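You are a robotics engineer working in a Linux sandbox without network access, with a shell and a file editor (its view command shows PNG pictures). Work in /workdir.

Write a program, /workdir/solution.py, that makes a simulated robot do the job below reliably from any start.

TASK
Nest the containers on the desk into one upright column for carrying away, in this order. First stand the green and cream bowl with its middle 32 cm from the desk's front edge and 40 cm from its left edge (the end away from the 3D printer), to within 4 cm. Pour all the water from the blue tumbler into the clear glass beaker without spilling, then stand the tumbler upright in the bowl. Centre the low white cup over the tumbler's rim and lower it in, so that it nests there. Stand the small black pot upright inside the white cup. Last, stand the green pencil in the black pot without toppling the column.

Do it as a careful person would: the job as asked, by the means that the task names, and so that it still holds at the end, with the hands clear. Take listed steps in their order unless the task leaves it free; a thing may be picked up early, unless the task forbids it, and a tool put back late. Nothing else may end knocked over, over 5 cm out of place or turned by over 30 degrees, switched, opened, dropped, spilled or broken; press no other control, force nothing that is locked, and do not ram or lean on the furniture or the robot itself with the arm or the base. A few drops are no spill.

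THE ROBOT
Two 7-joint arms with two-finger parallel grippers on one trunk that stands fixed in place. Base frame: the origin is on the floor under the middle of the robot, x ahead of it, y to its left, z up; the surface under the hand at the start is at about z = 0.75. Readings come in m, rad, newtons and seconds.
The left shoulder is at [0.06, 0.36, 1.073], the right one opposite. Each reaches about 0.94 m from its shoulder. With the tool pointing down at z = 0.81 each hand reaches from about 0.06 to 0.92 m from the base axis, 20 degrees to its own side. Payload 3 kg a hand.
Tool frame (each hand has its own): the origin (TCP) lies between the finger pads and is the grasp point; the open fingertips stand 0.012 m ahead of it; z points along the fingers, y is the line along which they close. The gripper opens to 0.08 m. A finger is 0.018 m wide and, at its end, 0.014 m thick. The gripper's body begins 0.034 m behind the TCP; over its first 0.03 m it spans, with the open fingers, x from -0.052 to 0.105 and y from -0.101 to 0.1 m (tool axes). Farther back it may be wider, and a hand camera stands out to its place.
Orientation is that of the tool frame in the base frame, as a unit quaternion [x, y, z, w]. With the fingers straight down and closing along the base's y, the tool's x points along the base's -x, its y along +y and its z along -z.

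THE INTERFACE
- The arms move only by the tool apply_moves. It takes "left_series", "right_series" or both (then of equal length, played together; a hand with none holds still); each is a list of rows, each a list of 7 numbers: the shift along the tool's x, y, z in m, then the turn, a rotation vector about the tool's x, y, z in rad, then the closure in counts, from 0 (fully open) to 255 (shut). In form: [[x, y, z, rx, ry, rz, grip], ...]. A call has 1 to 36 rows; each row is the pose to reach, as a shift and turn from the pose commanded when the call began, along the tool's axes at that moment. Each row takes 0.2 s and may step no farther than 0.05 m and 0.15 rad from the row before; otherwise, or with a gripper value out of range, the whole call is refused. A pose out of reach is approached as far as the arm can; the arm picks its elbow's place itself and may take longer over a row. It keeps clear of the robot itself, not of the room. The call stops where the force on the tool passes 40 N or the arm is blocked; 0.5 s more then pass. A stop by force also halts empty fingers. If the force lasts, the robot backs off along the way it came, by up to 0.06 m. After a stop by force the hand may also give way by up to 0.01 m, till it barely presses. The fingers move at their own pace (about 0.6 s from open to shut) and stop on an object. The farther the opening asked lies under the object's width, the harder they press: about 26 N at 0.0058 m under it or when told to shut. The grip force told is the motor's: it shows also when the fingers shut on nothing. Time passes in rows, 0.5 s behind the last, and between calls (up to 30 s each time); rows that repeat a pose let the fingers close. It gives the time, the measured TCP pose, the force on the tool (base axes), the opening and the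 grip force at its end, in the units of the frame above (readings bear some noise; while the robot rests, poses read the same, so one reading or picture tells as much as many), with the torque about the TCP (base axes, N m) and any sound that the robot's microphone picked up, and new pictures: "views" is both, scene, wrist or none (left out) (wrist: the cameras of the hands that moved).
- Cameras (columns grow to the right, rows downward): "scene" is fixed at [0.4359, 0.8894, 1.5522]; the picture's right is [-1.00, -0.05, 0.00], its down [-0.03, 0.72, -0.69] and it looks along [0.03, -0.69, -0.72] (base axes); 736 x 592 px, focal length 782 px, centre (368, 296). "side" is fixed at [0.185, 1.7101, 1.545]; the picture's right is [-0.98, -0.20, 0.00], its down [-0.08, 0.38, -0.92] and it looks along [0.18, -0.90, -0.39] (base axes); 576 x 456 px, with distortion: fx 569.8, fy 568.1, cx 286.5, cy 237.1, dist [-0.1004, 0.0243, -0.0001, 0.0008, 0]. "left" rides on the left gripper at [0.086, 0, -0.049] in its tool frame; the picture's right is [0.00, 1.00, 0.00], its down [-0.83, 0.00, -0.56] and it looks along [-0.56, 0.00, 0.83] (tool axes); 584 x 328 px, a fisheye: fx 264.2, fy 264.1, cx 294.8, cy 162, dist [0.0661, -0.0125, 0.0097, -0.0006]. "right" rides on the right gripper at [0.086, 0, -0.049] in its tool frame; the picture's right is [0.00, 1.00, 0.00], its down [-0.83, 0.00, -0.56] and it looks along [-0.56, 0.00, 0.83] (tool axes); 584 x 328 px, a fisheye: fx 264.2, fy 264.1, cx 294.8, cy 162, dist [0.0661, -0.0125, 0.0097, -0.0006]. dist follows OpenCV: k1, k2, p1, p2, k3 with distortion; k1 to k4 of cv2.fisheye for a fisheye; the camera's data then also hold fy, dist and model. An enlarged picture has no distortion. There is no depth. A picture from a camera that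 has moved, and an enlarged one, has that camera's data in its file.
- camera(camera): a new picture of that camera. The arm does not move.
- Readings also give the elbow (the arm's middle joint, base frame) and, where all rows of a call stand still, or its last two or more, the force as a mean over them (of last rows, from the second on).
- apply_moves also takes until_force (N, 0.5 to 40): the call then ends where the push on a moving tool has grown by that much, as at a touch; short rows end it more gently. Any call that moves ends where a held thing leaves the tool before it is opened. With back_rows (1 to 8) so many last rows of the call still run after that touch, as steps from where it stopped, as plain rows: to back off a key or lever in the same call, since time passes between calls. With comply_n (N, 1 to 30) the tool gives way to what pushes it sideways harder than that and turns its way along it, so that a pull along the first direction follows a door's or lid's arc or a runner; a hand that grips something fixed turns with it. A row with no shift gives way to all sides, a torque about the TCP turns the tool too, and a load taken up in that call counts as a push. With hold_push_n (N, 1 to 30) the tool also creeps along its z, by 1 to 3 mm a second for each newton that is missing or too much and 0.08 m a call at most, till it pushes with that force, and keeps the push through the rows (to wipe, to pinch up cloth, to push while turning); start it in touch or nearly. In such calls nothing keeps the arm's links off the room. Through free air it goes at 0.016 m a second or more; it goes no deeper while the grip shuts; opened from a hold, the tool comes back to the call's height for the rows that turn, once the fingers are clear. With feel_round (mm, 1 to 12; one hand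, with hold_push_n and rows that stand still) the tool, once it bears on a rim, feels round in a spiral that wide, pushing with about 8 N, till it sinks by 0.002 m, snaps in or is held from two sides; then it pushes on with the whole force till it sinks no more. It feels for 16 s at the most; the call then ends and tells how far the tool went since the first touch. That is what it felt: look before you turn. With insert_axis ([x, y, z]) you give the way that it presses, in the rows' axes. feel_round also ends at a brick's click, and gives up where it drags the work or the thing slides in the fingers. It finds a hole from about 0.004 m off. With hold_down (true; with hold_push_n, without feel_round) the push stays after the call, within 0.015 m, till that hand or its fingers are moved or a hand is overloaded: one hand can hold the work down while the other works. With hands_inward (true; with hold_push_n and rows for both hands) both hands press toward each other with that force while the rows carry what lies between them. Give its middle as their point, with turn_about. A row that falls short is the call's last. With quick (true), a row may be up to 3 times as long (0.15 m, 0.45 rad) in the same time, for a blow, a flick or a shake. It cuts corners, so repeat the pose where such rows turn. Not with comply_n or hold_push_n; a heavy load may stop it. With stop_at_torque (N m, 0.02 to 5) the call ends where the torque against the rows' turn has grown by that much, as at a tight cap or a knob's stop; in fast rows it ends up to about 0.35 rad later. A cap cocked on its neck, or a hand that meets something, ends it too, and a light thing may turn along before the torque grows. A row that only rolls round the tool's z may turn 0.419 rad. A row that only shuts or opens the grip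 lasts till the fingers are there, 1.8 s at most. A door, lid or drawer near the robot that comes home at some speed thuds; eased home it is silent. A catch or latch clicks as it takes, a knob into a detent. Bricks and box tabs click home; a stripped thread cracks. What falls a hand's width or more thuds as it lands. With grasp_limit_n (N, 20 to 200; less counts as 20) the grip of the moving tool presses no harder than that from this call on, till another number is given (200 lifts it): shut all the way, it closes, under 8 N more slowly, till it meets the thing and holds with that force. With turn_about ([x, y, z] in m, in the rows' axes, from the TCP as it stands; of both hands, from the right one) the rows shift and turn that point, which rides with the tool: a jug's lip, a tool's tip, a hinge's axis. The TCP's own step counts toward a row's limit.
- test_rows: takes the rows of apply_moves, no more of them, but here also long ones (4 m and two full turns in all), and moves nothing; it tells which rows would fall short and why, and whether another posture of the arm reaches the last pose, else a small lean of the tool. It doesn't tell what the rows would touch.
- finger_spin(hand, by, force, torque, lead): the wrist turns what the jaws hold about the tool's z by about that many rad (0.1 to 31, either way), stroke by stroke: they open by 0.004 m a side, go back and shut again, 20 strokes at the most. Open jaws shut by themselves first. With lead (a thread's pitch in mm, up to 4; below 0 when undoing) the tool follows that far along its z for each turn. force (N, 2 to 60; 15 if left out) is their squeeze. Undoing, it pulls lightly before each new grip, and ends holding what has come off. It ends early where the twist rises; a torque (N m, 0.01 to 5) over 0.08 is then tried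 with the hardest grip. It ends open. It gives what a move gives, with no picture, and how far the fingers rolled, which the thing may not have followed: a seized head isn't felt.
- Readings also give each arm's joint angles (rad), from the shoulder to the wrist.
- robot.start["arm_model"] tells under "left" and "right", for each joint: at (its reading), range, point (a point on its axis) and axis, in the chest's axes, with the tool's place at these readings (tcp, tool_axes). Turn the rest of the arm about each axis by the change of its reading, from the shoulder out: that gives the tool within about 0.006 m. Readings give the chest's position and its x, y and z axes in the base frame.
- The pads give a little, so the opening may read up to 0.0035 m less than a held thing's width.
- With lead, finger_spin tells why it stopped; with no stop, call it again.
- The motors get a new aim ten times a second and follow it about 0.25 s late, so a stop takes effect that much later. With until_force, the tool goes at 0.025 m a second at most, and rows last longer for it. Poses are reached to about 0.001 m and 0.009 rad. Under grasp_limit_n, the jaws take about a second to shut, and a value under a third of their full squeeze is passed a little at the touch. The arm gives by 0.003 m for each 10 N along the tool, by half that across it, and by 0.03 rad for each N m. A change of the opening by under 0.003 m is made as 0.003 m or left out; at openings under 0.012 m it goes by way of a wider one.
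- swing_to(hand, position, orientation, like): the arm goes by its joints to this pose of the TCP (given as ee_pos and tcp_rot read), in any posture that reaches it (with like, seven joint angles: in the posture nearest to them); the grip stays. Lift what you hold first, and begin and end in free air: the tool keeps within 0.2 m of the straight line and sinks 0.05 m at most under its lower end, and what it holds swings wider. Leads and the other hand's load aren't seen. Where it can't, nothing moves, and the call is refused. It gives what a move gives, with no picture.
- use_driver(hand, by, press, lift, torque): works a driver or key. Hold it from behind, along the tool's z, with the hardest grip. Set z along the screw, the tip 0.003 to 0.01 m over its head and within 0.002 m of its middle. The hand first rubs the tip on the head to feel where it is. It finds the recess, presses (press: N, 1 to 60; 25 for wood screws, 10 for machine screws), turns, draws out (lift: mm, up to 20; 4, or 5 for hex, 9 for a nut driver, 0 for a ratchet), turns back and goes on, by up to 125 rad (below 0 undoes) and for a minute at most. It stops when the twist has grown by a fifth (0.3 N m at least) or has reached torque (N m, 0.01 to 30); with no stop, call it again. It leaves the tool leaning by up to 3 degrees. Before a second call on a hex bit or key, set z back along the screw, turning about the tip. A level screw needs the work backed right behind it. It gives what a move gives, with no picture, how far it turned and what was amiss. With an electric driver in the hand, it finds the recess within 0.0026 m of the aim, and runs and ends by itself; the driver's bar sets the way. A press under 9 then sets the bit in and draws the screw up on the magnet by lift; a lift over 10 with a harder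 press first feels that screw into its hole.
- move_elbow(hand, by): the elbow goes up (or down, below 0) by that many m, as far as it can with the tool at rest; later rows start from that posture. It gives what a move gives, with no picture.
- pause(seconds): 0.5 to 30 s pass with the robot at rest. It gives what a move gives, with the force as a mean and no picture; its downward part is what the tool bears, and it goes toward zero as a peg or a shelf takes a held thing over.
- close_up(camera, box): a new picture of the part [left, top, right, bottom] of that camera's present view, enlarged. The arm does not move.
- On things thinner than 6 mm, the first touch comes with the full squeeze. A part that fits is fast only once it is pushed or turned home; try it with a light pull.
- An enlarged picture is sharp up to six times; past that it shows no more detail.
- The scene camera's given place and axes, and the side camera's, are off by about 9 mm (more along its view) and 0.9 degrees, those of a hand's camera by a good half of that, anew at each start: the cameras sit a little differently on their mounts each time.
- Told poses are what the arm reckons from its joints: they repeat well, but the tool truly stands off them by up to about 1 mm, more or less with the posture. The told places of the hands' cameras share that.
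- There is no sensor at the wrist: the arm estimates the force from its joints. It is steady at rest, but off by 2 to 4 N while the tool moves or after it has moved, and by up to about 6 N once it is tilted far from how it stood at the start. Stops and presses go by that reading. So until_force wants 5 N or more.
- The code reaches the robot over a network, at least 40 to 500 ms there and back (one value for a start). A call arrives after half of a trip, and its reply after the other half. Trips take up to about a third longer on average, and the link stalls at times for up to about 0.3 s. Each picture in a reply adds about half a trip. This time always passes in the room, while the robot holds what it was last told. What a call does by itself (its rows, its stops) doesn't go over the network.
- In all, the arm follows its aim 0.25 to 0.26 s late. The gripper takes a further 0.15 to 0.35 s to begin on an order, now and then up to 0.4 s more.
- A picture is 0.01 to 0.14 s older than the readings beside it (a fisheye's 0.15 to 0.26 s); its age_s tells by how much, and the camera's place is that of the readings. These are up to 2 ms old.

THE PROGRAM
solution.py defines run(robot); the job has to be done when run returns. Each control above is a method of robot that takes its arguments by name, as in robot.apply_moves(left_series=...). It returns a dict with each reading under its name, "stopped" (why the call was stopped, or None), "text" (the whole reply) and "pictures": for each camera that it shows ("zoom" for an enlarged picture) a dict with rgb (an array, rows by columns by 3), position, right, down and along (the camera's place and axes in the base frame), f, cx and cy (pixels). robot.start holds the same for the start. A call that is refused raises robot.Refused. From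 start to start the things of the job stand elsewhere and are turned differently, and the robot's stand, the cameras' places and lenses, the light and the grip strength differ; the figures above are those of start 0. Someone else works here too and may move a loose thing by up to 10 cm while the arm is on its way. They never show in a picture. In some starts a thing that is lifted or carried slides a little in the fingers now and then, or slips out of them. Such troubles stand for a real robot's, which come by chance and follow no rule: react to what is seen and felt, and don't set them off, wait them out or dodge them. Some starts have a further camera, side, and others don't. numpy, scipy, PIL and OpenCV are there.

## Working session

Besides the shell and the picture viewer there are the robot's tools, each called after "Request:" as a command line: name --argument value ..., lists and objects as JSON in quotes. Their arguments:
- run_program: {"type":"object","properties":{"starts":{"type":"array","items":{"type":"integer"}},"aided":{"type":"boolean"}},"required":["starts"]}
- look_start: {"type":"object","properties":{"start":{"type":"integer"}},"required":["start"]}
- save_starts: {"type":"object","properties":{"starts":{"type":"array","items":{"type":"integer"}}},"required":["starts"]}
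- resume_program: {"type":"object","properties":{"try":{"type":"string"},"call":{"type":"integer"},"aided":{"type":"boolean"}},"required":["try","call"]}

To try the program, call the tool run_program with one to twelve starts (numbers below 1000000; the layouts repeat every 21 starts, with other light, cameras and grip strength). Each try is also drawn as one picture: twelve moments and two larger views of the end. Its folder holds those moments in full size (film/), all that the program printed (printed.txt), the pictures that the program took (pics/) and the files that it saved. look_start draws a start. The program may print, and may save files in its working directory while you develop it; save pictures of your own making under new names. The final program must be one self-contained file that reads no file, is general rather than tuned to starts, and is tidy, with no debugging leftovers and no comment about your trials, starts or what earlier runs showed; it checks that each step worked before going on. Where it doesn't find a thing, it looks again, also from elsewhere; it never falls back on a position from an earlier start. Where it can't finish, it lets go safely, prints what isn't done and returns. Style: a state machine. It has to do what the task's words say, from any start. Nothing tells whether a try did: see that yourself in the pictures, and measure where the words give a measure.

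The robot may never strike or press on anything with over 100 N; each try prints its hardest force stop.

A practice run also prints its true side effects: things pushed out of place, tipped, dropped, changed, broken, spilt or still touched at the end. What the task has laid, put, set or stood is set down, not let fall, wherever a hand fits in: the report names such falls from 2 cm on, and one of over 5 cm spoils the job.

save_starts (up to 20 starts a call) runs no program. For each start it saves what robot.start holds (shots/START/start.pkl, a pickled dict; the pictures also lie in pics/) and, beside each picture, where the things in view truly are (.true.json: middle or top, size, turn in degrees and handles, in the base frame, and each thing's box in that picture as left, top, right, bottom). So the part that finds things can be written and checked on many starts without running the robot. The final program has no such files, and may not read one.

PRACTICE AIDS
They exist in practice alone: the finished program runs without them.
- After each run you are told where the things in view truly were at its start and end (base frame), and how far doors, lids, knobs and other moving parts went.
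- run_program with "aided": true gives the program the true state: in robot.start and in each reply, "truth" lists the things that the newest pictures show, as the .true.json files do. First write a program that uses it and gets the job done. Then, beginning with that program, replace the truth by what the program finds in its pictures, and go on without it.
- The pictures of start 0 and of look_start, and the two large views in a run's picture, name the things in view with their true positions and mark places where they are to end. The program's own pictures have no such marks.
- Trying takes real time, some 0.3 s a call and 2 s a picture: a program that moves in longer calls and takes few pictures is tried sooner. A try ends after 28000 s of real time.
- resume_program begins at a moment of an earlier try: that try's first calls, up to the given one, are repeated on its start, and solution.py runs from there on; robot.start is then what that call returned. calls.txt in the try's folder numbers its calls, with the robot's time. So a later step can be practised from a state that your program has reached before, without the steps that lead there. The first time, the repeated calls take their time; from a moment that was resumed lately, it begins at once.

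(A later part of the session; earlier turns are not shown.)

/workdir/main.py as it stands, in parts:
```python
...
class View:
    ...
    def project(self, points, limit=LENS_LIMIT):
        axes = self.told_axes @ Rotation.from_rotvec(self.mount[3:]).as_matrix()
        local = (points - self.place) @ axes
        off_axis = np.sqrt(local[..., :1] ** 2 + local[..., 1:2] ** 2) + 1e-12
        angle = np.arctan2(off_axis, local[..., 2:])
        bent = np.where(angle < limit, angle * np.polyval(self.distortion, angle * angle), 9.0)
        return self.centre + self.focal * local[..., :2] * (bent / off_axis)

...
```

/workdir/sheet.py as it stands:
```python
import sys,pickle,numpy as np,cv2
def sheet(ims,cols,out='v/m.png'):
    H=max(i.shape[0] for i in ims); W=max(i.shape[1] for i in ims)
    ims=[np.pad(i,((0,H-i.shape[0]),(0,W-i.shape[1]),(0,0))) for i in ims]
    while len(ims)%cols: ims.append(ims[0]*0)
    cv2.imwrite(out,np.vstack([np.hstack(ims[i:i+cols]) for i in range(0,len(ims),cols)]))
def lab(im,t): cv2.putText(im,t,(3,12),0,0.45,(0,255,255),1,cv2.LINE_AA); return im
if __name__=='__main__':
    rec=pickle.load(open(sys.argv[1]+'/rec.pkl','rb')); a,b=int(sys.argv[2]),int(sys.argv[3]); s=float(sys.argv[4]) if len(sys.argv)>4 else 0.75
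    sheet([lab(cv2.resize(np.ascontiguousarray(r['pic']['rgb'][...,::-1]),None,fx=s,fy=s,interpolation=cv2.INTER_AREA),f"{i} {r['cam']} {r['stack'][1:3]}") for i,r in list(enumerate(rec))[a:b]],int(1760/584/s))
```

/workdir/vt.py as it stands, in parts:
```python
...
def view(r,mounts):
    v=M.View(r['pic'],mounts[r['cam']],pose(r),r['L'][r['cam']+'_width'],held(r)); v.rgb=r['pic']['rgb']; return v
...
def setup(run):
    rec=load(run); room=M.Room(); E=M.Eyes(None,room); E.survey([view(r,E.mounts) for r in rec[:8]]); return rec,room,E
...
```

```bash
cd /workdir && cat > t21.py <<'E'
from vt import *
rec,room,E=setup('014_start22'); ims=[]; ims2=[]
k=39
vs=[view(r,E.mounts) for r in rec[k:k+8]]
c=np.array([.68,.117,.768])
for v in vs:
    u=v.project(c[None])[0]
    if not(0<u[0]<584 and 0<u[1]<328): continue
    n=260; s=n/(2*.08*264/np.linalg.norm(c-v.place)); A=np.float32([[s,0,n/2-s*u[0]],[0,s,n/2-s*u[1]]])
    im=cv2.warpAffine(v.rgb[...,::-1].astype(np.float32),A,(n,n),flags=cv2.INTER_CUBIC)
    ims.append(np.clip(im*3,0,255).astype(np.uint8))
    L=np.log(cv2.GaussianBlur(v.rgb.astype(np.float32),(0,0),1.2)+8)
    ch=cv2.warpAffine(L[...,2]-L[...,0],A,(n,n),flags=cv2.INTER_CUBIC); ch-=np.median(ch)
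    ims2.append(cv2.cvtColor(np.clip(128+ch*600,0,255).astype(np.uint8),cv2.COLOR_GRAY2BGR))
    print(im[125:135,125:135].mean((0,1)),np.median(im.reshape(-1,3),0))
sheet(ims+ims2,len(ims))
E
python3 t21.py; ls runs/014_start22/film runs/014_start22/pics | head -30
```

```text
[37.3677 44.5123 47.1929] [33.2341 42.6419 47.5926]
[32.9285 39.1395 41.1784] [29.6156 38.3827 42.8935]
[43.9501 48.7351 51.9874] [33.6511 43.3174 48.2839]
[37.0335 41.9043 44.1946] [33.728  43.1407 47.304 ]
[19.8269 24.0911 25.0856] [29.2576 37.0053 39.5753]
[16.61   20.9256 21.8963] [28.2669 35.6596 38.2913]
[26.9863 33.1006 34.5467] [47.9401 58.5494 62.5598]
[25.4466 31.1321 33.0428] [40.0108 49.2323 52.2886]
runs/014_start22/film:
00_0s.png
01_31s.png
02_83s.png
03_114s.png
04_153s.png
05_193s.png
06_269s.png
07_348s.png
08_432s.png
09_539s.png
10_751s.png
11_866s.png

runs/014_start22/pics:
000_left.json
000_left.png
000_right.json
000_right.png
000_scene.json
000_scene.png
000_side.json
000_side.png
004_left.json
004_left.png
006_left.json
006_left.png
009_left.json
009_left.png
011_left.json
```

View /workdir/v/m.png

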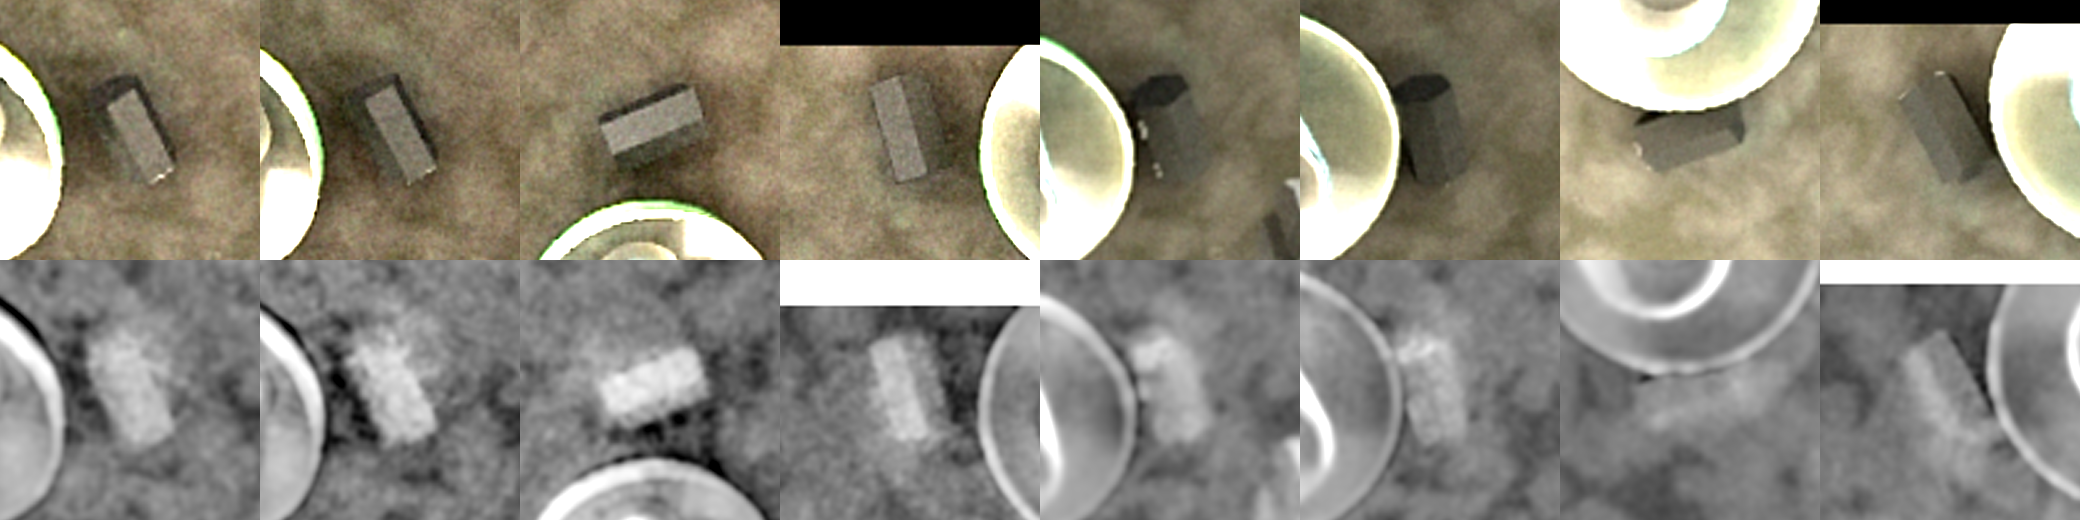

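Request:
run_program --starts '[26,27,28,29,30,31,32,33,34,35,36,37]' --aided true

```text
start 26: the program ran to its end; ended at 278 s after 129 calls; force stops 0; side effects: none; picture: runs/015_start26/film.png
truly, at the start (base frame, m): bowl middle [0.662, -0.063, 0.783], turned 81.0 degrees; black desk top top [0.6, 0.07, 0.75], turned -90.0 degrees; water tumbler middle [0.577, 0.214, 0.798], turned 13.0 degrees; lab beaker middle [0.784, 0.106, 0.797], turned -78.0 degrees; bowl top [0.662, -0.063, 0.754], turned 81.0 degrees; desiccant cup middle [0.508, 0.003, 0.773], turned -22.0 degrees; printed pot middle [0.494, 0.136, 0.779], turned 177.0 degrees; silica cup top [0.508, 0.003, 0.754], turned -22.0 degrees; pencil middle [0.527, -0.174, 0.754], turned -108.0 degrees; tool stand top [0.494, 0.136, 0.754], turned 177.0 degrees; print head lead middle [0.566, -0.359, 1.046]; gantry lead middle [0.711, -0.318, 0.896]; head end stop middle [0.555, -0.381, 0.942], slid to -0.0 (shut 0.0, open 0.002); gantry end stop middle [0.613, -0.324, 0.886], slid to -0.0 (shut 0.0, open 0.002); parts bin middle [0.913, -0.112, 1.262], turned -90.0 degrees; spray button middle [0.528, -0.24, 0.858], slid to -0.0 (shut 0.0, open 0.004)
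truly, at the end (base frame, m): bowl middle [0.632, 0.051, 0.783], turned 128.0 degrees; black desk top top [0.6, 0.07, 0.75], turned -90.0 degrees; water tumbler middle [0.628, 0.051, 0.802], turned -16.0 degrees; lab beaker middle [0.784, 0.106, 0.797], turned -78.0 degrees; bowl top [0.632, 0.051, 0.754], turned 128.0 degrees; desiccant cup middle [0.629, 0.051, 0.83], turned -20.0 degrees; printed pot middle [0.631, 0.051, 0.841], turned -179.0 degrees; silica cup top [0.629, 0.051, 0.812], turned -20.0 degrees; pencil middle [0.62, 0.047, 0.878], turned 22.0 degrees; tool stand top [0.632, 0.051, 0.816], turned -179.0 degrees; filament middle [0.556, -0.524, 1.144]; taped box flap middle [0.473, 0.787, 0.878], turned to 238.0 degrees (shut 0.0, open 255.0); home key middle [0.421, -0.677, 0.803], slid to -0.0 (shut 0.0, open 0.002); print key middle [0.439, -0.677, 0.811], slid to -0.0 (shut 0.0, open 0.002); file key middle [0.421, -0.709, 0.803], slid to -0.0 (shut 0.0, open 0.002); preheat key middle [0.439, -0.709, 0.811], slid to -0.0 (shut 0.0, open 0.002)
truly, parts that move: head end stop slides from 0 (shut) to 2 (open) mm: -0 at the start, -0 to -0 on the way, -0 at the end; gantry end stop slides from 0 (shut) to 2 (open) mm: -0 at the start, -0 to -0 on the way, -0 at the end; spray button slides from 0 (shut) to 4 (open) mm: -0 at the start, -0 to -0 on the way, -0 at the end; home key slides from 0 (shut) to 2 (open) mm: -0 at the start, -0 to -0 on the way, -0 at the end; print key slides from 0 (shut) to 2 (open) mm: -0 at the start, -0 to -0 on the way, -0 at the end; file key slides from 0 (shut) to 2 (open) mm: -0 at the start, -0 to -0 on the way, -0 at the end; preheat key slides from 0 (shut) to 2 (open) mm: -0 at the start, -0 to -0 on the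 way, -0 at the end; print head slides from 0 (shut) to 170 (open) mm: 0 at the start, 0 to 0 on the way, 0 at the end
setbacks 0 stacked 5

start 27: the program ran to its end; ended at 266 s after 127 calls; force stops 0; side effects: none; picture: runs/015_start27/film.png
truly, at the start (base frame, m): bowl middle [0.825, -0.088, 0.783], turned -90.0 degrees; black desk top top [0.7, 0.07, 0.75], turned -90.0 degrees; water tumbler middle [0.452, 0.11, 0.798], turned 101.0 degrees; lab beaker middle [0.488, 0.269, 0.797], turned -19.0 degrees; bowl top [0.825, -0.088, 0.754], turned -90.0 degrees; desiccant cup middle [0.497, -0.24, 0.773], turned -8.0 degrees; printed pot middle [0.584, 0.023, 0.779], turned 94.0 degrees; silica cup top [0.497, -0.24, 0.754], turned -8.0 degrees; pencil middle [0.627, -0.174, 0.754], turned -108.0 degrees; tool stand top [0.584, 0.023, 0.754], turned 94.0 degrees; print head lead middle [0.666, -0.359, 1.046]; head end stop middle [0.655, -0.382, 0.942], slid to -0.0 (shut 0.0, open 0.002); spray button middle [0.628, -0.24, 0.858], slid to -0.0 (shut 0.0, open 0.004); gantry end stop middle [0.713, -0.324, 0.886], slid to -0.0 (shut 0.0, open 0.002); print head middle [0.638, -0.428, 0.925], slid to 0.0 (shut 0.0, open 0.17); filament middle [0.656, -0.524, 1.144]
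truly, at the end (base frame, m): bowl middle [0.715, 0.047, 0.783], turned -94.0 degrees; black desk top top [0.7, 0.07, 0.75], turned -90.0 degrees; water tumbler middle [0.715, 0.047, 0.802], turned 57.0 degrees; lab beaker middle [0.488, 0.269, 0.797], turned -19.0 degrees; bowl top [0.715, 0.047, 0.754], turned -94.0 degrees; desiccant cup middle [0.715, 0.047, 0.834], turned -8.0 degrees; printed pot middle [0.715, 0.048, 0.844], turned 94.0 degrees; silica cup top [0.715, 0.046, 0.815], turned -8.0 degrees; pencil middle [0.726, 0.056, 0.877], turned -134.0 degrees; tool stand top [0.715, 0.048, 0.819], turned 94.0 degrees; filament middle [0.656, -0.524, 1.144]
truly, parts that move: head end stop slides from 0 (shut) to 2 (open) mm: -0 at the start, -0 to -0 on the way, -0 at the end; spray button slides from 0 (shut) to 4 (open) mm: -0 at the start, -0 to -0 on the way, -0 at the end; gantry end stop slides from 0 (shut) to 2 (open) mm: -0 at the start, -0 to -0 on the way, -0 at the end; print head slides from 0 (shut) to 170 (open) mm: 0 at the start, 0 to 0 on the way, 0 at the end; printer power switch turns from -12 (shut) to 12 (open) degrees: -12 at the start, -12 to -12 on the way, -12 at the end
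setbacks 0 stacked 5

start 28: the program ran to its end; ended at 305 s after 130 calls; force stops 0; side effects: none; picture: runs/015_start28/film.png
truly, at the start (base frame, m): bowl middle [0.753, -0.072, 0.783], turned -65.0 degrees; black desk top top [0.65, 0.02, 0.75], turned -90.0 degrees; water tumbler middle [0.423, 0.146, 0.798], turned -158.0 degrees; lab beaker middle [0.688, 0.318, 0.797], turned -150.0 degrees; bowl top [0.753, -0.072, 0.754], turned -65.0 degrees; desiccant cup middle [0.492, -0.027, 0.773], turned -115.0 degrees; printed pot middle [0.478, -0.291, 0.779], turned 152.0 degrees; silica cup top [0.492, -0.027, 0.754], turned -115.0 degrees; pencil middle [0.577, -0.224, 0.754], turned -108.0 degrees; tool stand top [0.478, -0.291, 0.754], turned 152.0 degrees; print head lead middle [0.615, -0.409, 1.046]; spray button middle [0.578, -0.29, 0.858], slid to -0.0 (shut 0.0, open 0.004); print head middle [0.588, -0.478, 0.925], slid to 0.0 (shut 0.0, open 0.17); gantry end stop middle [0.663, -0.374, 0.886], slid to -0.0 (shut 0.0, open 0.002); filament middle [0.606, -0.574, 1.144]; spray bottle middle [0.578, -0.29, 0.798], turned -142.0 degrees
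truly, at the end (base frame, m): bowl middle [0.672, 0.002, 0.783], turned -62.0 degrees; black desk top top [0.65, 0.02, 0.75], turned -90.0 degrees; water tumbler middle [0.673, 0.003, 0.802], turned 160.0 degrees; lab beaker middle [0.688, 0.318, 0.797], turned -150.0 degrees; bowl top [0.672, 0.002, 0.754], turned -62.0 degrees; desiccant cup middle [0.673, 0.003, 0.832], turned -117.0 degrees; printed pot middle [0.674, 0.003, 0.842], turned 151.0 degrees; silica cup top [0.673, 0.004, 0.813], turned -117.0 degrees; pencil middle [0.675, -0.011, 0.875], turned 104.0 degrees; tool stand top [0.674, 0.003, 0.817], turned 151.0 degrees; filament middle [0.606, -0.574, 1.144]; taped box flap middle [0.523, 0.737, 0.878], turned to 238.0 degrees (shut 0.0, open 255.0); print head lead middle [0.615, -0.409, 1.046]; home key middle [0.471, -0.727, 0.803], slid to -0.0 (shut 0.0, open 0.002); print head middle [0.588, -0.478, 0.925], slid to 0.0 (shut 0.0, open 0.17)
truly, parts that move: spray button slides from 0 (shut) to 4 (open) mm: -0 at the start, -0 to -0 on the way, -0 at the end; print head slides from 0 (shut) to 170 (open) mm: 0 at the start, 0 to 0 on the way, 0 at the end; gantry end stop slides from 0 (shut) to 2 (open) mm: -0 at the start, -0 to -0 on the way, -0 at the end; home key slides from 0 (shut) to 2 (open) mm: -0 at the start, -0 to -0 on the way, -0 at the end; taped box flap turns from 0 (shut) to 255 (open) degrees: 238 at the start, 238 to 238 on the way, 238 at the end; print key slides from 0 (shut) to 2 (open) mm: -0 at the start, -0 to -0 on the way, -0 at the end; printer power switch turns from -12 (shut) to 12 (open) degrees: -12 at the start, -12 to -12 on the way, -12 at the end
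setbacks 0 stacked 5

start 29: the program ran to its end; ended at 299 s after 134 calls; force stops 0; side effects: none; picture: runs/015_start29/film.png
truly, at the start (base frame, m): bowl middle [0.827, -0.093, 0.783], turned 25.0 degrees; black desk top top [0.7, 0.12, 0.75], turned -90.0 degrees; water tumbler middle [0.513, 0.314, 0.798], turned 15.0 degrees; lab beaker middle [0.77, 0.448, 0.797], turned 128.0 degrees; bowl top [0.827, -0.093, 0.754], turned 25.0 degrees; desiccant cup middle [0.636, 0.207, 0.773], turned -82.0 degrees; printed pot middle [0.508, 0.205, 0.779], turned 97.0 degrees; silica cup top [0.636, 0.207, 0.754], turned -82.0 degrees; pencil middle [0.627, -0.124, 0.754], turned -108.0 degrees; tool stand top [0.508, 0.205, 0.754], turned 97.0 degrees; print head lead middle [0.666, -0.309, 1.046]; spray button middle [0.628, -0.19, 0.858], slid to -0.0 (shut 0.0, open 0.004); sticky note middle [0.461, -0.085, 0.754], its own corners [[0.421, -0.05, 0.753], [0.427, -0.125, 0.753], [0.502, -0.119, 0.754], [0.496, -0.044, 0.754]], 100% lying open; sticky note pad middle [0.461, -0.085, 0.751], turned -85.0 degrees; spray bottle middle [0.628, -0.19, 0.798], turned -142.0 degrees; gantry end stop middle [0.713, -0.274, 0.886], slid to -0.0 (shut 0.0, open 0.002)
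truly, at the end (base frame, m): bowl middle [0.719, 0.104, 0.783], turned 59.0 degrees; black desk top top [0.7, 0.12, 0.75], turned -90.0 degrees; water tumbler middle [0.718, 0.103, 0.802], turned -30.0 degrees; lab beaker middle [0.77, 0.448, 0.797], turned 128.0 degrees; bowl top [0.719, 0.104, 0.754], turned 59.0 degrees; desiccant cup middle [0.719, 0.102, 0.825], turned -81.0 degrees; printed pot middle [0.719, 0.104, 0.836], turned 101.0 degrees; silica cup top [0.719, 0.102, 0.807], turned -81.0 degrees; pencil middle [0.708, 0.095, 0.868], turned 47.0 degrees; tool stand top [0.719, 0.104, 0.811], turned 101.0 degrees; filament middle [0.656, -0.474, 1.144]
truly, parts that move: spray button slides from 0 (shut) to 4 (open) mm: -0 at the start, -0 to -0 on the way, -0 at the end; gantry end stop slides from 0 (shut) to 2 (open) mm: -0 at the start, -0 to -0 on the way, -0 at the end; head end stop slides from 0 (shut) to 2 (open) mm: -0 at the start, -0 to -0 on the way, -0 at the end; printer power switch turns from -12 (shut) to 12 (open) degrees: -12 at the start, -12 to -12 on the way, -12 at the end; right box flap turns from 0 (shut) to 255 (open) degrees: 246 at the start, 246 to 246 on the way, 246 at the end; print head slides from 0 (shut) to 170 (open) mm: 0 at the start, 0 to 0 on the way, 0 at the end
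setbacks 0 stacked 5

start 30: the program ran to its end; ended at 312 s after 129 calls; force stops 0; side effects: none; picture: runs/015_start30/film.png
truly, at the start (base frame, m): bowl middle [0.798, 0.058, 0.783], turned -149.0 degrees; black desk top top [0.7, 0.12, 0.75], turned -90.0 degrees; water tumbler middle [0.506, 0.285, 0.798], turned 118.0 degrees; lab beaker middle [0.751, 0.39, 0.797], turned 119.0 degrees; bowl top [0.798, 0.058, 0.754], turned -149.0 degrees; desiccant cup middle [0.533, 0.006, 0.773], turned 110.0 degrees; printed pot middle [0.438, 0.192, 0.779], turned 80.0 degrees; silica cup top [0.533, 0.006, 0.754], turned 110.0 degrees; pencil middle [0.627, -0.124, 0.754], turned -108.0 degrees; tool stand top [0.438, 0.192, 0.754], turned 80.0 degrees; print head lead middle [0.666, -0.309, 1.046]; filament middle [0.656, -0.474, 1.144]; spray button middle [0.628, -0.19, 0.858], slid to -0.0 (shut 0.0, open 0.004); rubber foot middle [0.96, -0.093, 1.242], turned -90.0 degrees; print head middle [0.638, -0.378, 0.925], slid to 0.0 (shut 0.0, open 0.17); printer gantry middle [0.689, -0.408, 0.941], slid to -0.0 (shut 0.0, open 0.2)
truly, at the end (base frame, m): bowl middle [0.722, 0.101, 0.783], turned -162.0 degrees; black desk top top [0.7, 0.12, 0.75], turned -90.0 degrees; water tumbler middle [0.722, 0.1, 0.802], turned 88.0 degrees; lab beaker middle [0.751, 0.39, 0.797], turned 119.0 degrees; bowl top [0.722, 0.101, 0.754], turned -162.0 degrees; desiccant cup middle [0.722, 0.1, 0.825], turned 113.0 degrees; printed pot middle [0.724, 0.102, 0.836], turned 74.0 degrees; silica cup top [0.722, 0.1, 0.807], turned 113.0 degrees; pencil middle [0.72, 0.089, 0.868], turned 74.0 degrees; tool stand top [0.724, 0.102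, 0.811], turned 74.0 degrees; filament middle [0.656, -0.474, 1.144]
truly, parts that move: spray button slides from 0 (shut) to 4 (open) mm: -0 at the start, -0 to -0 on the way, -0 at the end; print head slides from 0 (shut) to 170 (open) mm: 0 at the start, 0 to 0 on the way, 0 at the end; printer gantry slides from 0 (shut) to 200 (open) mm: -0 at the start, -0 to -0 on the way, -0 at the end; gantry end stop slides from 0 (shut) to 2 (open) mm: -0 at the start, -0 to -0 on the way, -0 at the end; head end stop slides from 0 (shut) to 2 (open) mm: -0 at the start, -0 to -0 on the way, -0 at the end; printer power switch turns from -12 (shut) to 12 (open) degrees: -12 at the start, -12 to -12 on the way, -12 at the end
setbacks 0 stacked 5

start 31: the program ran to its end; ended at 292 s after 128 calls; force stops 0; side effects: none; picture: runs/015_start31/film.png
truly, at the start (base frame, m): bowl middle [0.754, -0.069, 0.783], turned -120.0 degrees; black desk top top [0.6, 0.07, 0.75], turned -90.0 degrees; water tumbler middle [0.411, 0.025, 0.798], turned -89.0 degrees; lab beaker middle [0.664, 0.364, 0.797], turned -78.0 degrees; bowl top [0.754, -0.069, 0.754], turned -120.0 degrees; desiccant cup middle [0.545, -0.04, 0.773], turned -149.0 degrees; printed pot middle [0.346, 0.133, 0.779], turned -160.0 degrees; silica cup top [0.545, -0.04, 0.754], turned -149.0 degrees; pencil middle [0.527, -0.174, 0.754], turned -108.0 degrees; tool stand top [0.346, 0.133, 0.754], turned -160.0 degrees; print head lead middle [0.566, -0.359, 1.046]; parts bin middle [0.913, -0.112, 1.262], turned -90.0 degrees; gantry lead middle [0.711, -0.319, 0.896]; gantry end stop middle [0.613, -0.324, 0.886], slid to -0.0 (shut 0.0, open 0.002); pin bag middle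 [0.953, -0.112, 1.272], turned -90.0 degrees; head end stop middle [0.555, -0.382, 0.942], slid to -0.0 (shut 0.0, open 0.002)
truly, at the end (base frame, m): bowl middle [0.625, 0.061, 0.783], turned -124.0 degrees; black desk top top [0.6, 0.07, 0.75], turned -90.0 degrees; water tumbler middle [0.625, 0.063, 0.802], turned -105.0 degrees; lab beaker middle [0.664, 0.364, 0.797], turned -78.0 degrees; bowl top [0.625, 0.061, 0.754], turned -124.0 degrees; desiccant cup middle [0.625, 0.063, 0.825], turned -157.0 degrees; printed pot middle [0.626, 0.064, 0.836], turned -160.0 degrees; silica cup top [0.626, 0.063, 0.807], turned -157.0 degrees; pencil middle [0.617, 0.055, 0.869], turned 44.0 degrees; tool stand top [0.626, 0.064, 0.811], turned -160.0 degrees; filament middle [0.556, -0.524, 1.144]; taped box flap middle [0.473, 0.787, 0.878], turned to 238.0 degrees (shut 0.0, open 255.0); home key middle [0.421, -0.677, 0.803], slid to -0.0 (shut 0.0, open 0.002); print key middle [0.439, -0.677, 0.811], slid to -0.0 (shut 0.0, open 0.002); file key middle [0.421, -0.709, 0.803], slid to -0.0 (shut 0.0, open 0.002); preheat key middle [0.439, -0.709, 0.811], slid to -0.0 (shut 0.0, open 0.002)
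truly, parts that move: gantry end stop slides from 0 (shut) to 2 (open) mm: -0 at the start, -0 to -0 on the way, -0 at the end; head end stop slides from 0 (shut) to 2 (open) mm: -0 at the start, -0 to -0 on the way, -0 at the end; home key slides from 0 (shut) to 2 (open) mm: -0 at the start, -0 to -0 on the way, -0 at the end; print key slides from 0 (shut) to 2 (open) mm: -0 at the start, -0 to -0 on the way, -0 at the end; print head slides from 0 (shut) to 170 (open) mm: 0 at the start, 0 to 0 on the way, 0 at the end; taped box flap turns from 0 (shut) to 255 (open) degrees: 238 at the start, 238 to 238 on the way, 238 at the end; file key slides from 0 (shut) to 2 (open) mm: -0 at the start, -0 to -0 on the way, -0 at the end; spray button slides from 0 (shut) to 4 (open) mm: -0 at the start, -0 to -0 on the way, -0 at the end
setbacks 0 stacked 5

start 32: the program ran to its end; ended at 282 s after 129 calls; force stops 0; side effects: none; picture: runs/015_start32/film.png
truly, at the start (base frame, m): bowl middle [0.762, -0.053, 0.783], turned -90.0 degrees; black desk top top [0.65, 0.12, 0.75], turned -90.0 degrees; water tumbler middle [0.529, 0.166, 0.798], turned 73.0 degrees; lab beaker middle [0.513, 0.292, 0.797], turned 17.0 degrees; bowl top [0.762, -0.053, 0.754], turned -90.0 degrees; desiccant cup middle [0.425, 0.073, 0.773], turned -70.0 degrees; printed pot middle [0.505, -0.129, 0.779], turned 19.0 degrees; silica cup top [0.425, 0.073, 0.754], turned -70.0 degrees; pencil middle [0.577, -0.124, 0.754], turned -108.0 degrees; tool stand top [0.505, -0.129, 0.754], turned 19.0 degrees; print head lead middle [0.616, -0.309, 1.046]; filament middle [0.606, -0.474, 1.144]; print head middle [0.588, -0.378, 0.925], slid to 0.0 (shut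 0.0, open 0.17); spray button middle [0.578, -0.19, 0.858], slid to -0.0 (shut 0.0, open 0.004); gantry end stop middle [0.663, -0.274, 0.886], slid to -0.0 (shut 0.0, open 0.002); printer gantry middle [0.639, -0.408, 0.941], slid to -0.0 (shut 0.0, open 0.2)
truly, at the end (base frame, m): bowl middle [0.671, 0.095, 0.783], turned -133.0 degrees; black desk top top [0.65, 0.12, 0.75], turned -90.0 degrees; water tumbler middle [0.672, 0.094, 0.802], turned 74.0 degrees; lab beaker middle [0.513, 0.292, 0.797], turned 17.0 degrees; bowl top [0.671, 0.095, 0.754], turned -133.0 degrees; desiccant cup middle [0.672, 0.094, 0.831], turned -76.0 degrees; printed pot middle [0.674, 0.095, 0.841], turned -1.0 degrees; silica cup top [0.672, 0.094, 0.812], turned -76.0 degrees; pencil middle [0.681, 0.106, 0.874], turned -133.0 degrees; tool stand top [0.674, 0.095, 0.816], turned -1.0 degrees; filament middle [0.606, -0.474, 1.144]; home key middle [0.471, -0.627, 0.803], slid to -0.0 (shut 0.0, open 0.002); file key middle [0.471, -0.659, 0.803], slid to -0.0 (shut 0.0, open 0.002); print key middle [0.489, -0.627, 0.811], slid to -0.0 (shut 0.0, open 0.002); preheat key middle [0.489, -0.659, 0.811], slid to -0.0 (shut 0.0, open 0.002)
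truly, parts that move: print head slides from 0 (shut) to 170 (open) mm: 0 at the start, 0 to 0 on the way, 0 at the end; spray button slides from 0 (shut) to 4 (open) mm: -0 at the start, -0 to -0 on the way, -0 at the end; gantry end stop slides from 0 (shut) to 2 (open) mm: -0 at the start, -0 to -0 on the way, -0 at the end; printer gantry slides from 0 (shut) to 200 (open) mm: -0 at the start, -0 to -0 on the way, -0 at the end; home key slides from 0 (shut) to 2 (open) mm: -0 at the start, -0 to -0 on the way, -0 at the end; file key slides from 0 (shut) to 2 (open) mm: -0 at the start, -0 to -0 on the way, -0 at the end; print key slides from 0 (shut) to 2 (open) mm: -0 at the start, -0 to -0 on the way, -0 at the end; preheat key slides from 0 (shut) to 2 (open) mm: -0 at the start, -0 to -0 on the way, -0 at the end
setbacks 0 stacked 5

start 33: the program ran to its end; ended at 370 s after 187 calls; force stops 0; side effects: none; picture: runs/015_start33/film.png
truly, at the start (base frame, m): bowl middle [0.767, -0.096, 0.783], turned 172.0 degrees; black desk top top [0.65, 0.12, 0.75], turned -90.0 degrees; water tumbler middle [0.427, 0.171, 0.798], turned 91.0 degrees; lab beaker middle [0.61, 0.292, 0.797], turned -82.0 degrees; bowl top [0.767, -0.096, 0.754], turned 172.0 degrees; desiccant cup middle [0.582, 0.05, 0.773], turned 174.0 degrees; printed pot middle [0.504, -0.056, 0.779], turned 159.0 degrees; silica cup top [0.582, 0.05, 0.754], turned 174.0 degrees; pencil middle [0.577, -0.124, 0.754], turned -108.0 degrees; tool stand top [0.504, -0.056, 0.754], turned 159.0 degrees; print head lead middle [0.616, -0.309, 1.046]; filament middle [0.606, -0.474, 1.144]; print head middle [0.588, -0.378, 0.925], slid to 0.0 (shut 0.0,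 open 0.17); spray button middle [0.578, -0.19, 0.858], slid to -0.0 (shut 0.0, open 0.004); gantry end stop middle [0.663, -0.274, 0.886], slid to -0.0 (shut 0.0, open 0.002); printer gantry middle [0.639, -0.408, 0.941], slid to -0.0 (shut 0.0, open 0.2)
truly, at the end (base frame, m): bowl middle [0.669, 0.105, 0.783], turned -172.0 degrees; black desk top top [0.65, 0.12, 0.75], turned -90.0 degrees; water tumbler middle [0.669, 0.105, 0.802], turned 121.0 degrees; lab beaker middle [0.61, 0.292, 0.797], turned -82.0 degrees; bowl top [0.669, 0.105, 0.754], turned -172.0 degrees; desiccant cup middle [0.669, 0.105, 0.832], turned -170.0 degrees; printed pot middle [0.669, 0.105, 0.843], turned 157.0 degrees; silica cup top [0.669, 0.104, 0.814], turned -170.0 degrees; pencil middle [0.66, 0.096, 0.876], turned 59.0 degrees; tool stand top [0.669, 0.105, 0.818], turned 157.0 degrees; filament middle [0.606, -0.474, 1.144]; home key middle [0.471, -0.627, 0.803], slid to -0.0 (shut 0.0, open 0.002); file key middle [0.471, -0.659, 0.803], slid to -0.0 (shut 0.0, open 0.002); print key middle [0.489, -0.627, 0.811], slid to -0.0 (shut 0.0, open 0.002); preheat key middle [0.489, -0.659, 0.811], slid to -0.0 (shut 0.0, open 0.002)
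truly, parts that move: print head slides from 0 (shut) to 170 (open) mm: 0 at the start, 0 to 0 on the way, 0 at the end; spray button slides from 0 (shut) to 4 (open) mm: -0 at the start, -0 to -0 on the way, -0 at the end; gantry end stop slides from 0 (shut) to 2 (open) mm: -0 at the start, -0 to -0 on the way, -0 at the end; printer gantry slides from 0 (shut) to 200 (open) mm: -0 at the start, -0 to -0 on the way, -0 at the end; home key slides from 0 (shut) to 2 (open) mm: -0 at the start, -0 to -0 on the way, -0 at the end; file key slides from 0 (shut) to 2 (open) mm: -0 at the start, -0 to -0 on the way, -0 at the end; print key slides from 0 (shut) to 2 (open) mm: -0 at the start, -0 to -0 on the way, -0 at the end; preheat key slides from 0 (shut) to 2 (open) mm: -0 at the start, -0 to -0 on the way, -0 at the end
setbacks 1 stacked 5

start 34: the program ran to its end; ended at 267 s after 124 calls; force stops 0; side effects: none; picture: runs/015_start34/film.png
truly, at the start (base frame, m): bowl middle [0.72, -0.149, 0.783], turned -153.0 degrees; black desk top top [0.6, 0.07, 0.75], turned -90.0 degrees; water tumbler middle [0.394, 0.137, 0.798], turned 66.0 degrees; lab beaker middle [0.65, 0.272, 0.797], turned -133.0 degrees; bowl top [0.72, -0.149, 0.754], turned -153.0 degrees; desiccant cup middle [0.375, -0.244, 0.773], turned 45.0 degrees; printed pot middle [0.46, -0.177, 0.779], turned -13.0 degrees; silica cup top [0.375, -0.244, 0.754], turned 45.0 degrees; pencil middle [0.527, -0.174, 0.754], turned -108.0 degrees; tool stand top [0.46, -0.177, 0.754], turned -13.0 degrees; print head lead middle [0.566, -0.359, 1.046]; filament middle [0.556, -0.524, 1.144]; print head middle [0.538, -0.428, 0.925], slid to 0.0 (shut 0.0,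 open 0.17); printer gantry middle [0.59, -0.458, 0.941], slid to -0.0 (shut 0.0, open 0.2); gantry end stop middle [0.613, -0.324, 0.886], slid to -0.0 (shut 0.0, open 0.002); spray button middle [0.528, -0.24, 0.858], slid to -0.0 (shut 0.0, open 0.004)
truly, at the end (base frame, m): bowl middle [0.621, 0.055, 0.783], turned -150.0 degrees; black desk top top [0.6, 0.07, 0.75], turned -90.0 degrees; water tumbler middle [0.621, 0.055, 0.802], turned 67.0 degrees; lab beaker middle [0.65, 0.272, 0.797], turned -133.0 degrees; bowl top [0.621, 0.055, 0.754], turned -150.0 degrees; desiccant cup middle [0.621, 0.055, 0.825], turned 41.0 degrees; printed pot middle [0.619, 0.055, 0.836], turned -28.0 degrees; silica cup top [0.621, 0.055, 0.807], turned 41.0 degrees; pencil middle [0.61, 0.047, 0.869], turned 46.0 degrees; tool stand top [0.619, 0.055, 0.811], turned -28.0 degrees; filament middle [0.556, -0.524, 1.144]; taped box flap middle [0.473, 0.787, 0.878], turned to 238.0 degrees (shut 0.0, open 255.0); home key middle [0.421, -0.677, 0.803], slid to -0.0 (shut 0.0, open 0.002); print key middle [0.439, -0.677, 0.811], slid to -0.0 (shut 0.0, open 0.002); file key middle [0.421, -0.709, 0.803], slid to -0.0 (shut 0.0, open 0.002); preheat key middle [0.439, -0.709, 0.811], slid to -0.0 (shut 0.0, open 0.002)
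truly, parts that move: print head slides from 0 (shut) to 170 (open) mm: 0 at the start, 0 to 0 on the way, 0 at the end; printer gantry slides from 0 (shut) to 200 (open) mm: -0 at the start, -0 to -0 on the way, -0 at the end; gantry end stop slides from 0 (shut) to 2 (open) mm: -0 at the start, -0 to -0 on the way, -0 at the end; spray button slides from 0 (shut) to 4 (open) mm: -0 at the start, -0 to -0 on the way, -0 at the end; home key slides from 0 (shut) to 2 (open) mm: -0 at the start, -0 to -0 on the way, -0 at the end; print key slides from 0 (shut) to 2 (open) mm: -0 at the start, -0 to -0 on the way, -0 at the end; file key slides from 0 (shut) to 2 (open) mm: -0 at the start, -0 to -0 on the way, -0 at the end; taped box flap turns from 0 (shut) to 255 (open) degrees: 238 at the start, 238 to 238 on the way, 238 at the end
setbacks 0 stacked 5

start 35: the program ran to its end; ended at 330 s after 131 calls; force stops 0; side effects: none; picture: runs/015_start35/film.png
truly, at the start (base frame, m): bowl middle [0.813, -0.104, 0.783], turned -173.0 degrees; black desk top top [0.7, 0.02, 0.75], turned -90.0 degrees; water tumbler middle [0.425, -0.05, 0.798], turned 86.0 degrees; lab beaker middle [0.76, 0.334, 0.797], turned 152.0 degrees; bowl top [0.813, -0.104, 0.754], turned -173.0 degrees; desiccant cup middle [0.727, -0.29, 0.773], turned -105.0 degrees; printed pot middle [0.493, -0.292, 0.779], turned -5.0 degrees; silica cup top [0.727, -0.29, 0.754], turned -105.0 degrees; pencil middle [0.627, -0.224, 0.754], turned -108.0 degrees; tool stand top [0.493, -0.292, 0.754], turned -5.0 degrees; print head lead middle [0.666, -0.409, 1.046]; head end stop middle [0.655, -0.431, 0.942], slid to -0.0 (shut 0.0, open 0.002); filament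 middle [0.656, -0.574, 1.144]; print head middle [0.638, -0.478, 0.925], slid to 0.0 (shut 0.0, open 0.17); spray button middle [0.628, -0.29, 0.858], slid to -0.0 (shut 0.0, open 0.004); gantry end stop middle [0.713, -0.374, 0.886], slid to -0.0 (shut 0.0, open 0.002)
truly, at the end (base frame, m): bowl middle [0.719, 0.003, 0.783], turned -172.0 degrees; black desk top top [0.7, 0.02, 0.75], turned -90.0 degrees; water tumbler middle [0.718, 0.005, 0.802], turned 42.0 degrees; lab beaker middle [0.76, 0.334, 0.797], turned 152.0 degrees; bowl top [0.719, 0.003, 0.754], turned -172.0 degrees; desiccant cup middle [0.719, 0.005, 0.833], turned -44.0 degrees; printed pot middle [0.719, 0.004, 0.843], turned -5.0 degrees; silica cup top [0.719, 0.005, 0.814], turned -44.0 degrees; pencil middle [0.711, -0.008, 0.876], turned 62.0 degrees; tool stand top [0.719, 0.004, 0.818], turned -5.0 degrees; filament middle [0.656, -0.574, 1.144]
truly, parts that move: head end stop slides from 0 (shut) to 2 (open) mm: -0 at the start, -0 to -0 on the way, -0 at the end; print head slides from 0 (shut) to 170 (open) mm: 0 at the start, 0 to 0 on the way, 0 at the end; spray button slides from 0 (shut) to 4 (open) mm: -0 at the start, -0 to -0 on the way, -0 at the end; gantry end stop slides from 0 (shut) to 2 (open) mm: -0 at the start, -0 to -0 on the way, -0 at the end; printer power switch turns from -12 (shut) to 12 (open) degrees: -12 at the start, -12 to -12 on the way, -12 at the end; right box flap turns from 0 (shut) to 255 (open) degrees: 246 at the start, 246 to 246 on the way, 246 at the end
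setbacks 0 stacked 5

start 36: the program ran to its end; ended at 296 s after 133 calls; force stops 0; side effects: none; picture: runs/015_start36/film.png
truly, at the start (base frame, m): bowl middle [0.699, 0.053, 0.783], turned -108.0 degrees; black desk top top [0.6, 0.12, 0.75], turned -90.0 degrees; water tumbler middle [0.393, 0.178, 0.798], turned -81.0 degrees; lab beaker middle [0.654, 0.39, 0.797], turned 10.0 degrees; bowl top [0.699, 0.053, 0.754], turned -108.0 degrees; desiccant cup middle [0.511, 0.15, 0.773], turned -54.0 degrees; printed pot middle [0.434, -0.118, 0.779], turned 180.0 degrees; silica cup top [0.511, 0.15, 0.754], turned -54.0 degrees; pencil middle [0.527, -0.124, 0.754], turned -108.0 degrees; tool stand top [0.434, -0.118, 0.754], turned 180.0 degrees; print head lead middle [0.566, -0.309, 1.046]; head end stop middle [0.555, -0.332, 0.942], slid to -0.0 (shut 0.0, open 0.002); gantry end stop middle [0.613, -0.274, 0.886], slid to -0.0 (shut 0.0, open 0.002); gantry lead middle [0.711, -0.269, 0.896]; filament middle [0.556, -0.474, 1.144]; spray button middle [0.528, -0.19, 0.858], slid to -0.0 (shut 0.0, open 0.004)
truly, at the end (base frame, m): bowl middle [0.642, 0.097, 0.783], turned -113.0 degrees; black desk top top [0.6, 0.12, 0.75], turned -90.0 degrees; water tumbler middle [0.642, 0.096, 0.802], turned -82.0 degrees; lab beaker middle [0.654, 0.39, 0.797], turned 10.0 degrees; bowl top [0.642, 0.097, 0.754], turned -113.0 degrees; desiccant cup middle [0.642, 0.096, 0.825], turned -57.0 degrees; printed pot middle [0.643, 0.096, 0.835], turned -180.0 degrees; silica cup top [0.642, 0.096, 0.806], turned -57.0 degrees; pencil middle [0.636, 0.084, 0.867], turned 60.0 degrees; tool stand top [0.643, 0.096, 0.81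], turned -180.0 degrees; filament middle [0.556, -0.474, 1.144]; home key middle [0.421, -0.627, 0.803], slid to -0.0 (shut 0.0, open 0.002); print key middle [0.439, -0.627, 0.811], slid to -0.0 (shut 0.0, open 0.002); file key middle [0.421, -0.659, 0.803], slid to -0.0 (shut 0.0, open 0.002); preheat key middle [0.439, -0.659, 0.811], slid to -0.0 (shut 0.0, open 0.002); taped box flap middle [0.473, 0.837, 0.878], turned to 238.0 degrees (shut 0.0, open 255.0)
truly, parts that move: head end stop slides from 0 (shut) to 2 (open) mm: -0 at the start, -0 to -0 on the way, -0 at the end; gantry end stop slides from 0 (shut) to 2 (open) mm: -0 at the start, -0 to -0 on the way, -0 at the end; spray button slides from 0 (shut) to 4 (open) mm: -0 at the start, -0 to -0 on the way, -0 at the end; home key slides from 0 (shut) to 2 (open) mm: -0 at the start, -0 to -0 on the way, -0 at the end; print key slides from 0 (shut) to 2 (open) mm: -0 at the start, -0 to -0 on the way, -0 at the end; file key slides from 0 (shut) to 2 (open) mm: -0 at the start, -0 to -0 on the way, -0 at the end; preheat key slides from 0 (shut) to 2 (open) mm: -0 at the start, -0 to -0 on the way, -0 at the end; taped box flap turns from 0 (shut) to 255 (open) degrees: 238 at the start, 238 to 238 on the way, 238 at the end
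setbacks 0 stacked 5

start 37: the program ran to its end; ended at 357 s after 165 calls; force stops 0; side effects: none; picture: runs/015_start37/film.png
truly, at the start (base frame, m): bowl middle [0.744, -0.032, 0.783], turned 114.0 degrees; black desk top top [0.65, 0.02, 0.75], turned -90.0 degrees; water tumbler middle [0.548, 0.174, 0.798], turned -22.0 degrees; lab beaker middle [0.435, 0.197, 0.797], turned 26.0 degrees; bowl top [0.744, -0.032, 0.754], turned 114.0 degrees; desiccant cup middle [0.543, -0.004, 0.773], turned 76.0 degrees; printed pot middle [0.425, -0.003, 0.779], turned -3.0 degrees; silica cup top [0.543, -0.004, 0.754], turned 76.0 degrees; pencil middle [0.577, -0.224, 0.754], turned -108.0 degrees; tool stand top [0.425, -0.003, 0.754], turned -3.0 degrees; print head lead middle [0.615, -0.409, 1.046]; nut bag middle [0.947, -0.174, 1.252], turned -90.0 degrees; spray button middle [0.578, -0.29, 0.858], slid to -0.0 (shut 0.0, open 0.004); gantry end stop middle [0.663, -0.374, 0.886], slid to -0.0 (shut 0.0, open 0.002); gantry lead middle [0.761, -0.369, 0.896]; parts bin middle [0.963, -0.162, 1.262], turned -90.0 degrees
truly, at the end (base frame, m): bowl middle [0.675, 0.003, 0.783], turned 135.0 degrees; black desk top top [0.65, 0.02, 0.75], turned -90.0 degrees; water tumbler middle [0.677, 0.002, 0.802], turned -97.0 degrees; lab beaker middle [0.435, 0.197, 0.797], turned 26.0 degrees; bowl top [0.675, 0.003, 0.754], turned 135.0 degrees; desiccant cup middle [0.677, 0.002, 0.825], turned 83.0 degrees; printed pot middle [0.679, 0.003, 0.836], turned -32.0 degrees; silica cup top [0.677, 0.002, 0.807], turned 83.0 degrees; pencil middle [0.679, -0.011, 0.868], turned 98.0 degrees; tool stand top [0.678, 0.003,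 0.811], turned -32.0 degrees; filament middle [0.606, -0.574, 1.144]; taped box flap middle [0.523, 0.737, 0.878], turned to 238.0 degrees (shut 0.0, open 255.0); print head lead middle [0.615, -0.409, 1.046]
truly, parts that move: spray button slides from 0 (shut) to 4 (open) mm: -0 at the start, -0 to -0 on the way, -0 at the end; gantry end stop slides from 0 (shut) to 2 (open) mm: -0 at the start, -0 to -0 on the way, -0 at the end; print head slides from 0 (shut) to 170 (open) mm: 0 at the start, 0 to 0 on the way, 0 at the end; right box flap turns from 0 (shut) to 255 (open) degrees: 246 at the start, 246 to 246 on the way, 246 at the end; taped box flap turns from 0 (shut) to 255 (open) degrees: 238 at the start, 238 to 238 on the way, 238 at the end; home key slides from 0 (shut) to 2 (open) mm: -0 at the start, -0 to -0 on the way, -0 at the end; print key slides from 0 (shut) to 2 (open) mm: -0 at the start, -0 to -0 on the way, -0 at the end; printer power switch turns from -12 (shut) to 12 (open) degrees: -12 at the start, -12 to -12 on the way, -12 at the end
setbacks 1 stacked 5
```

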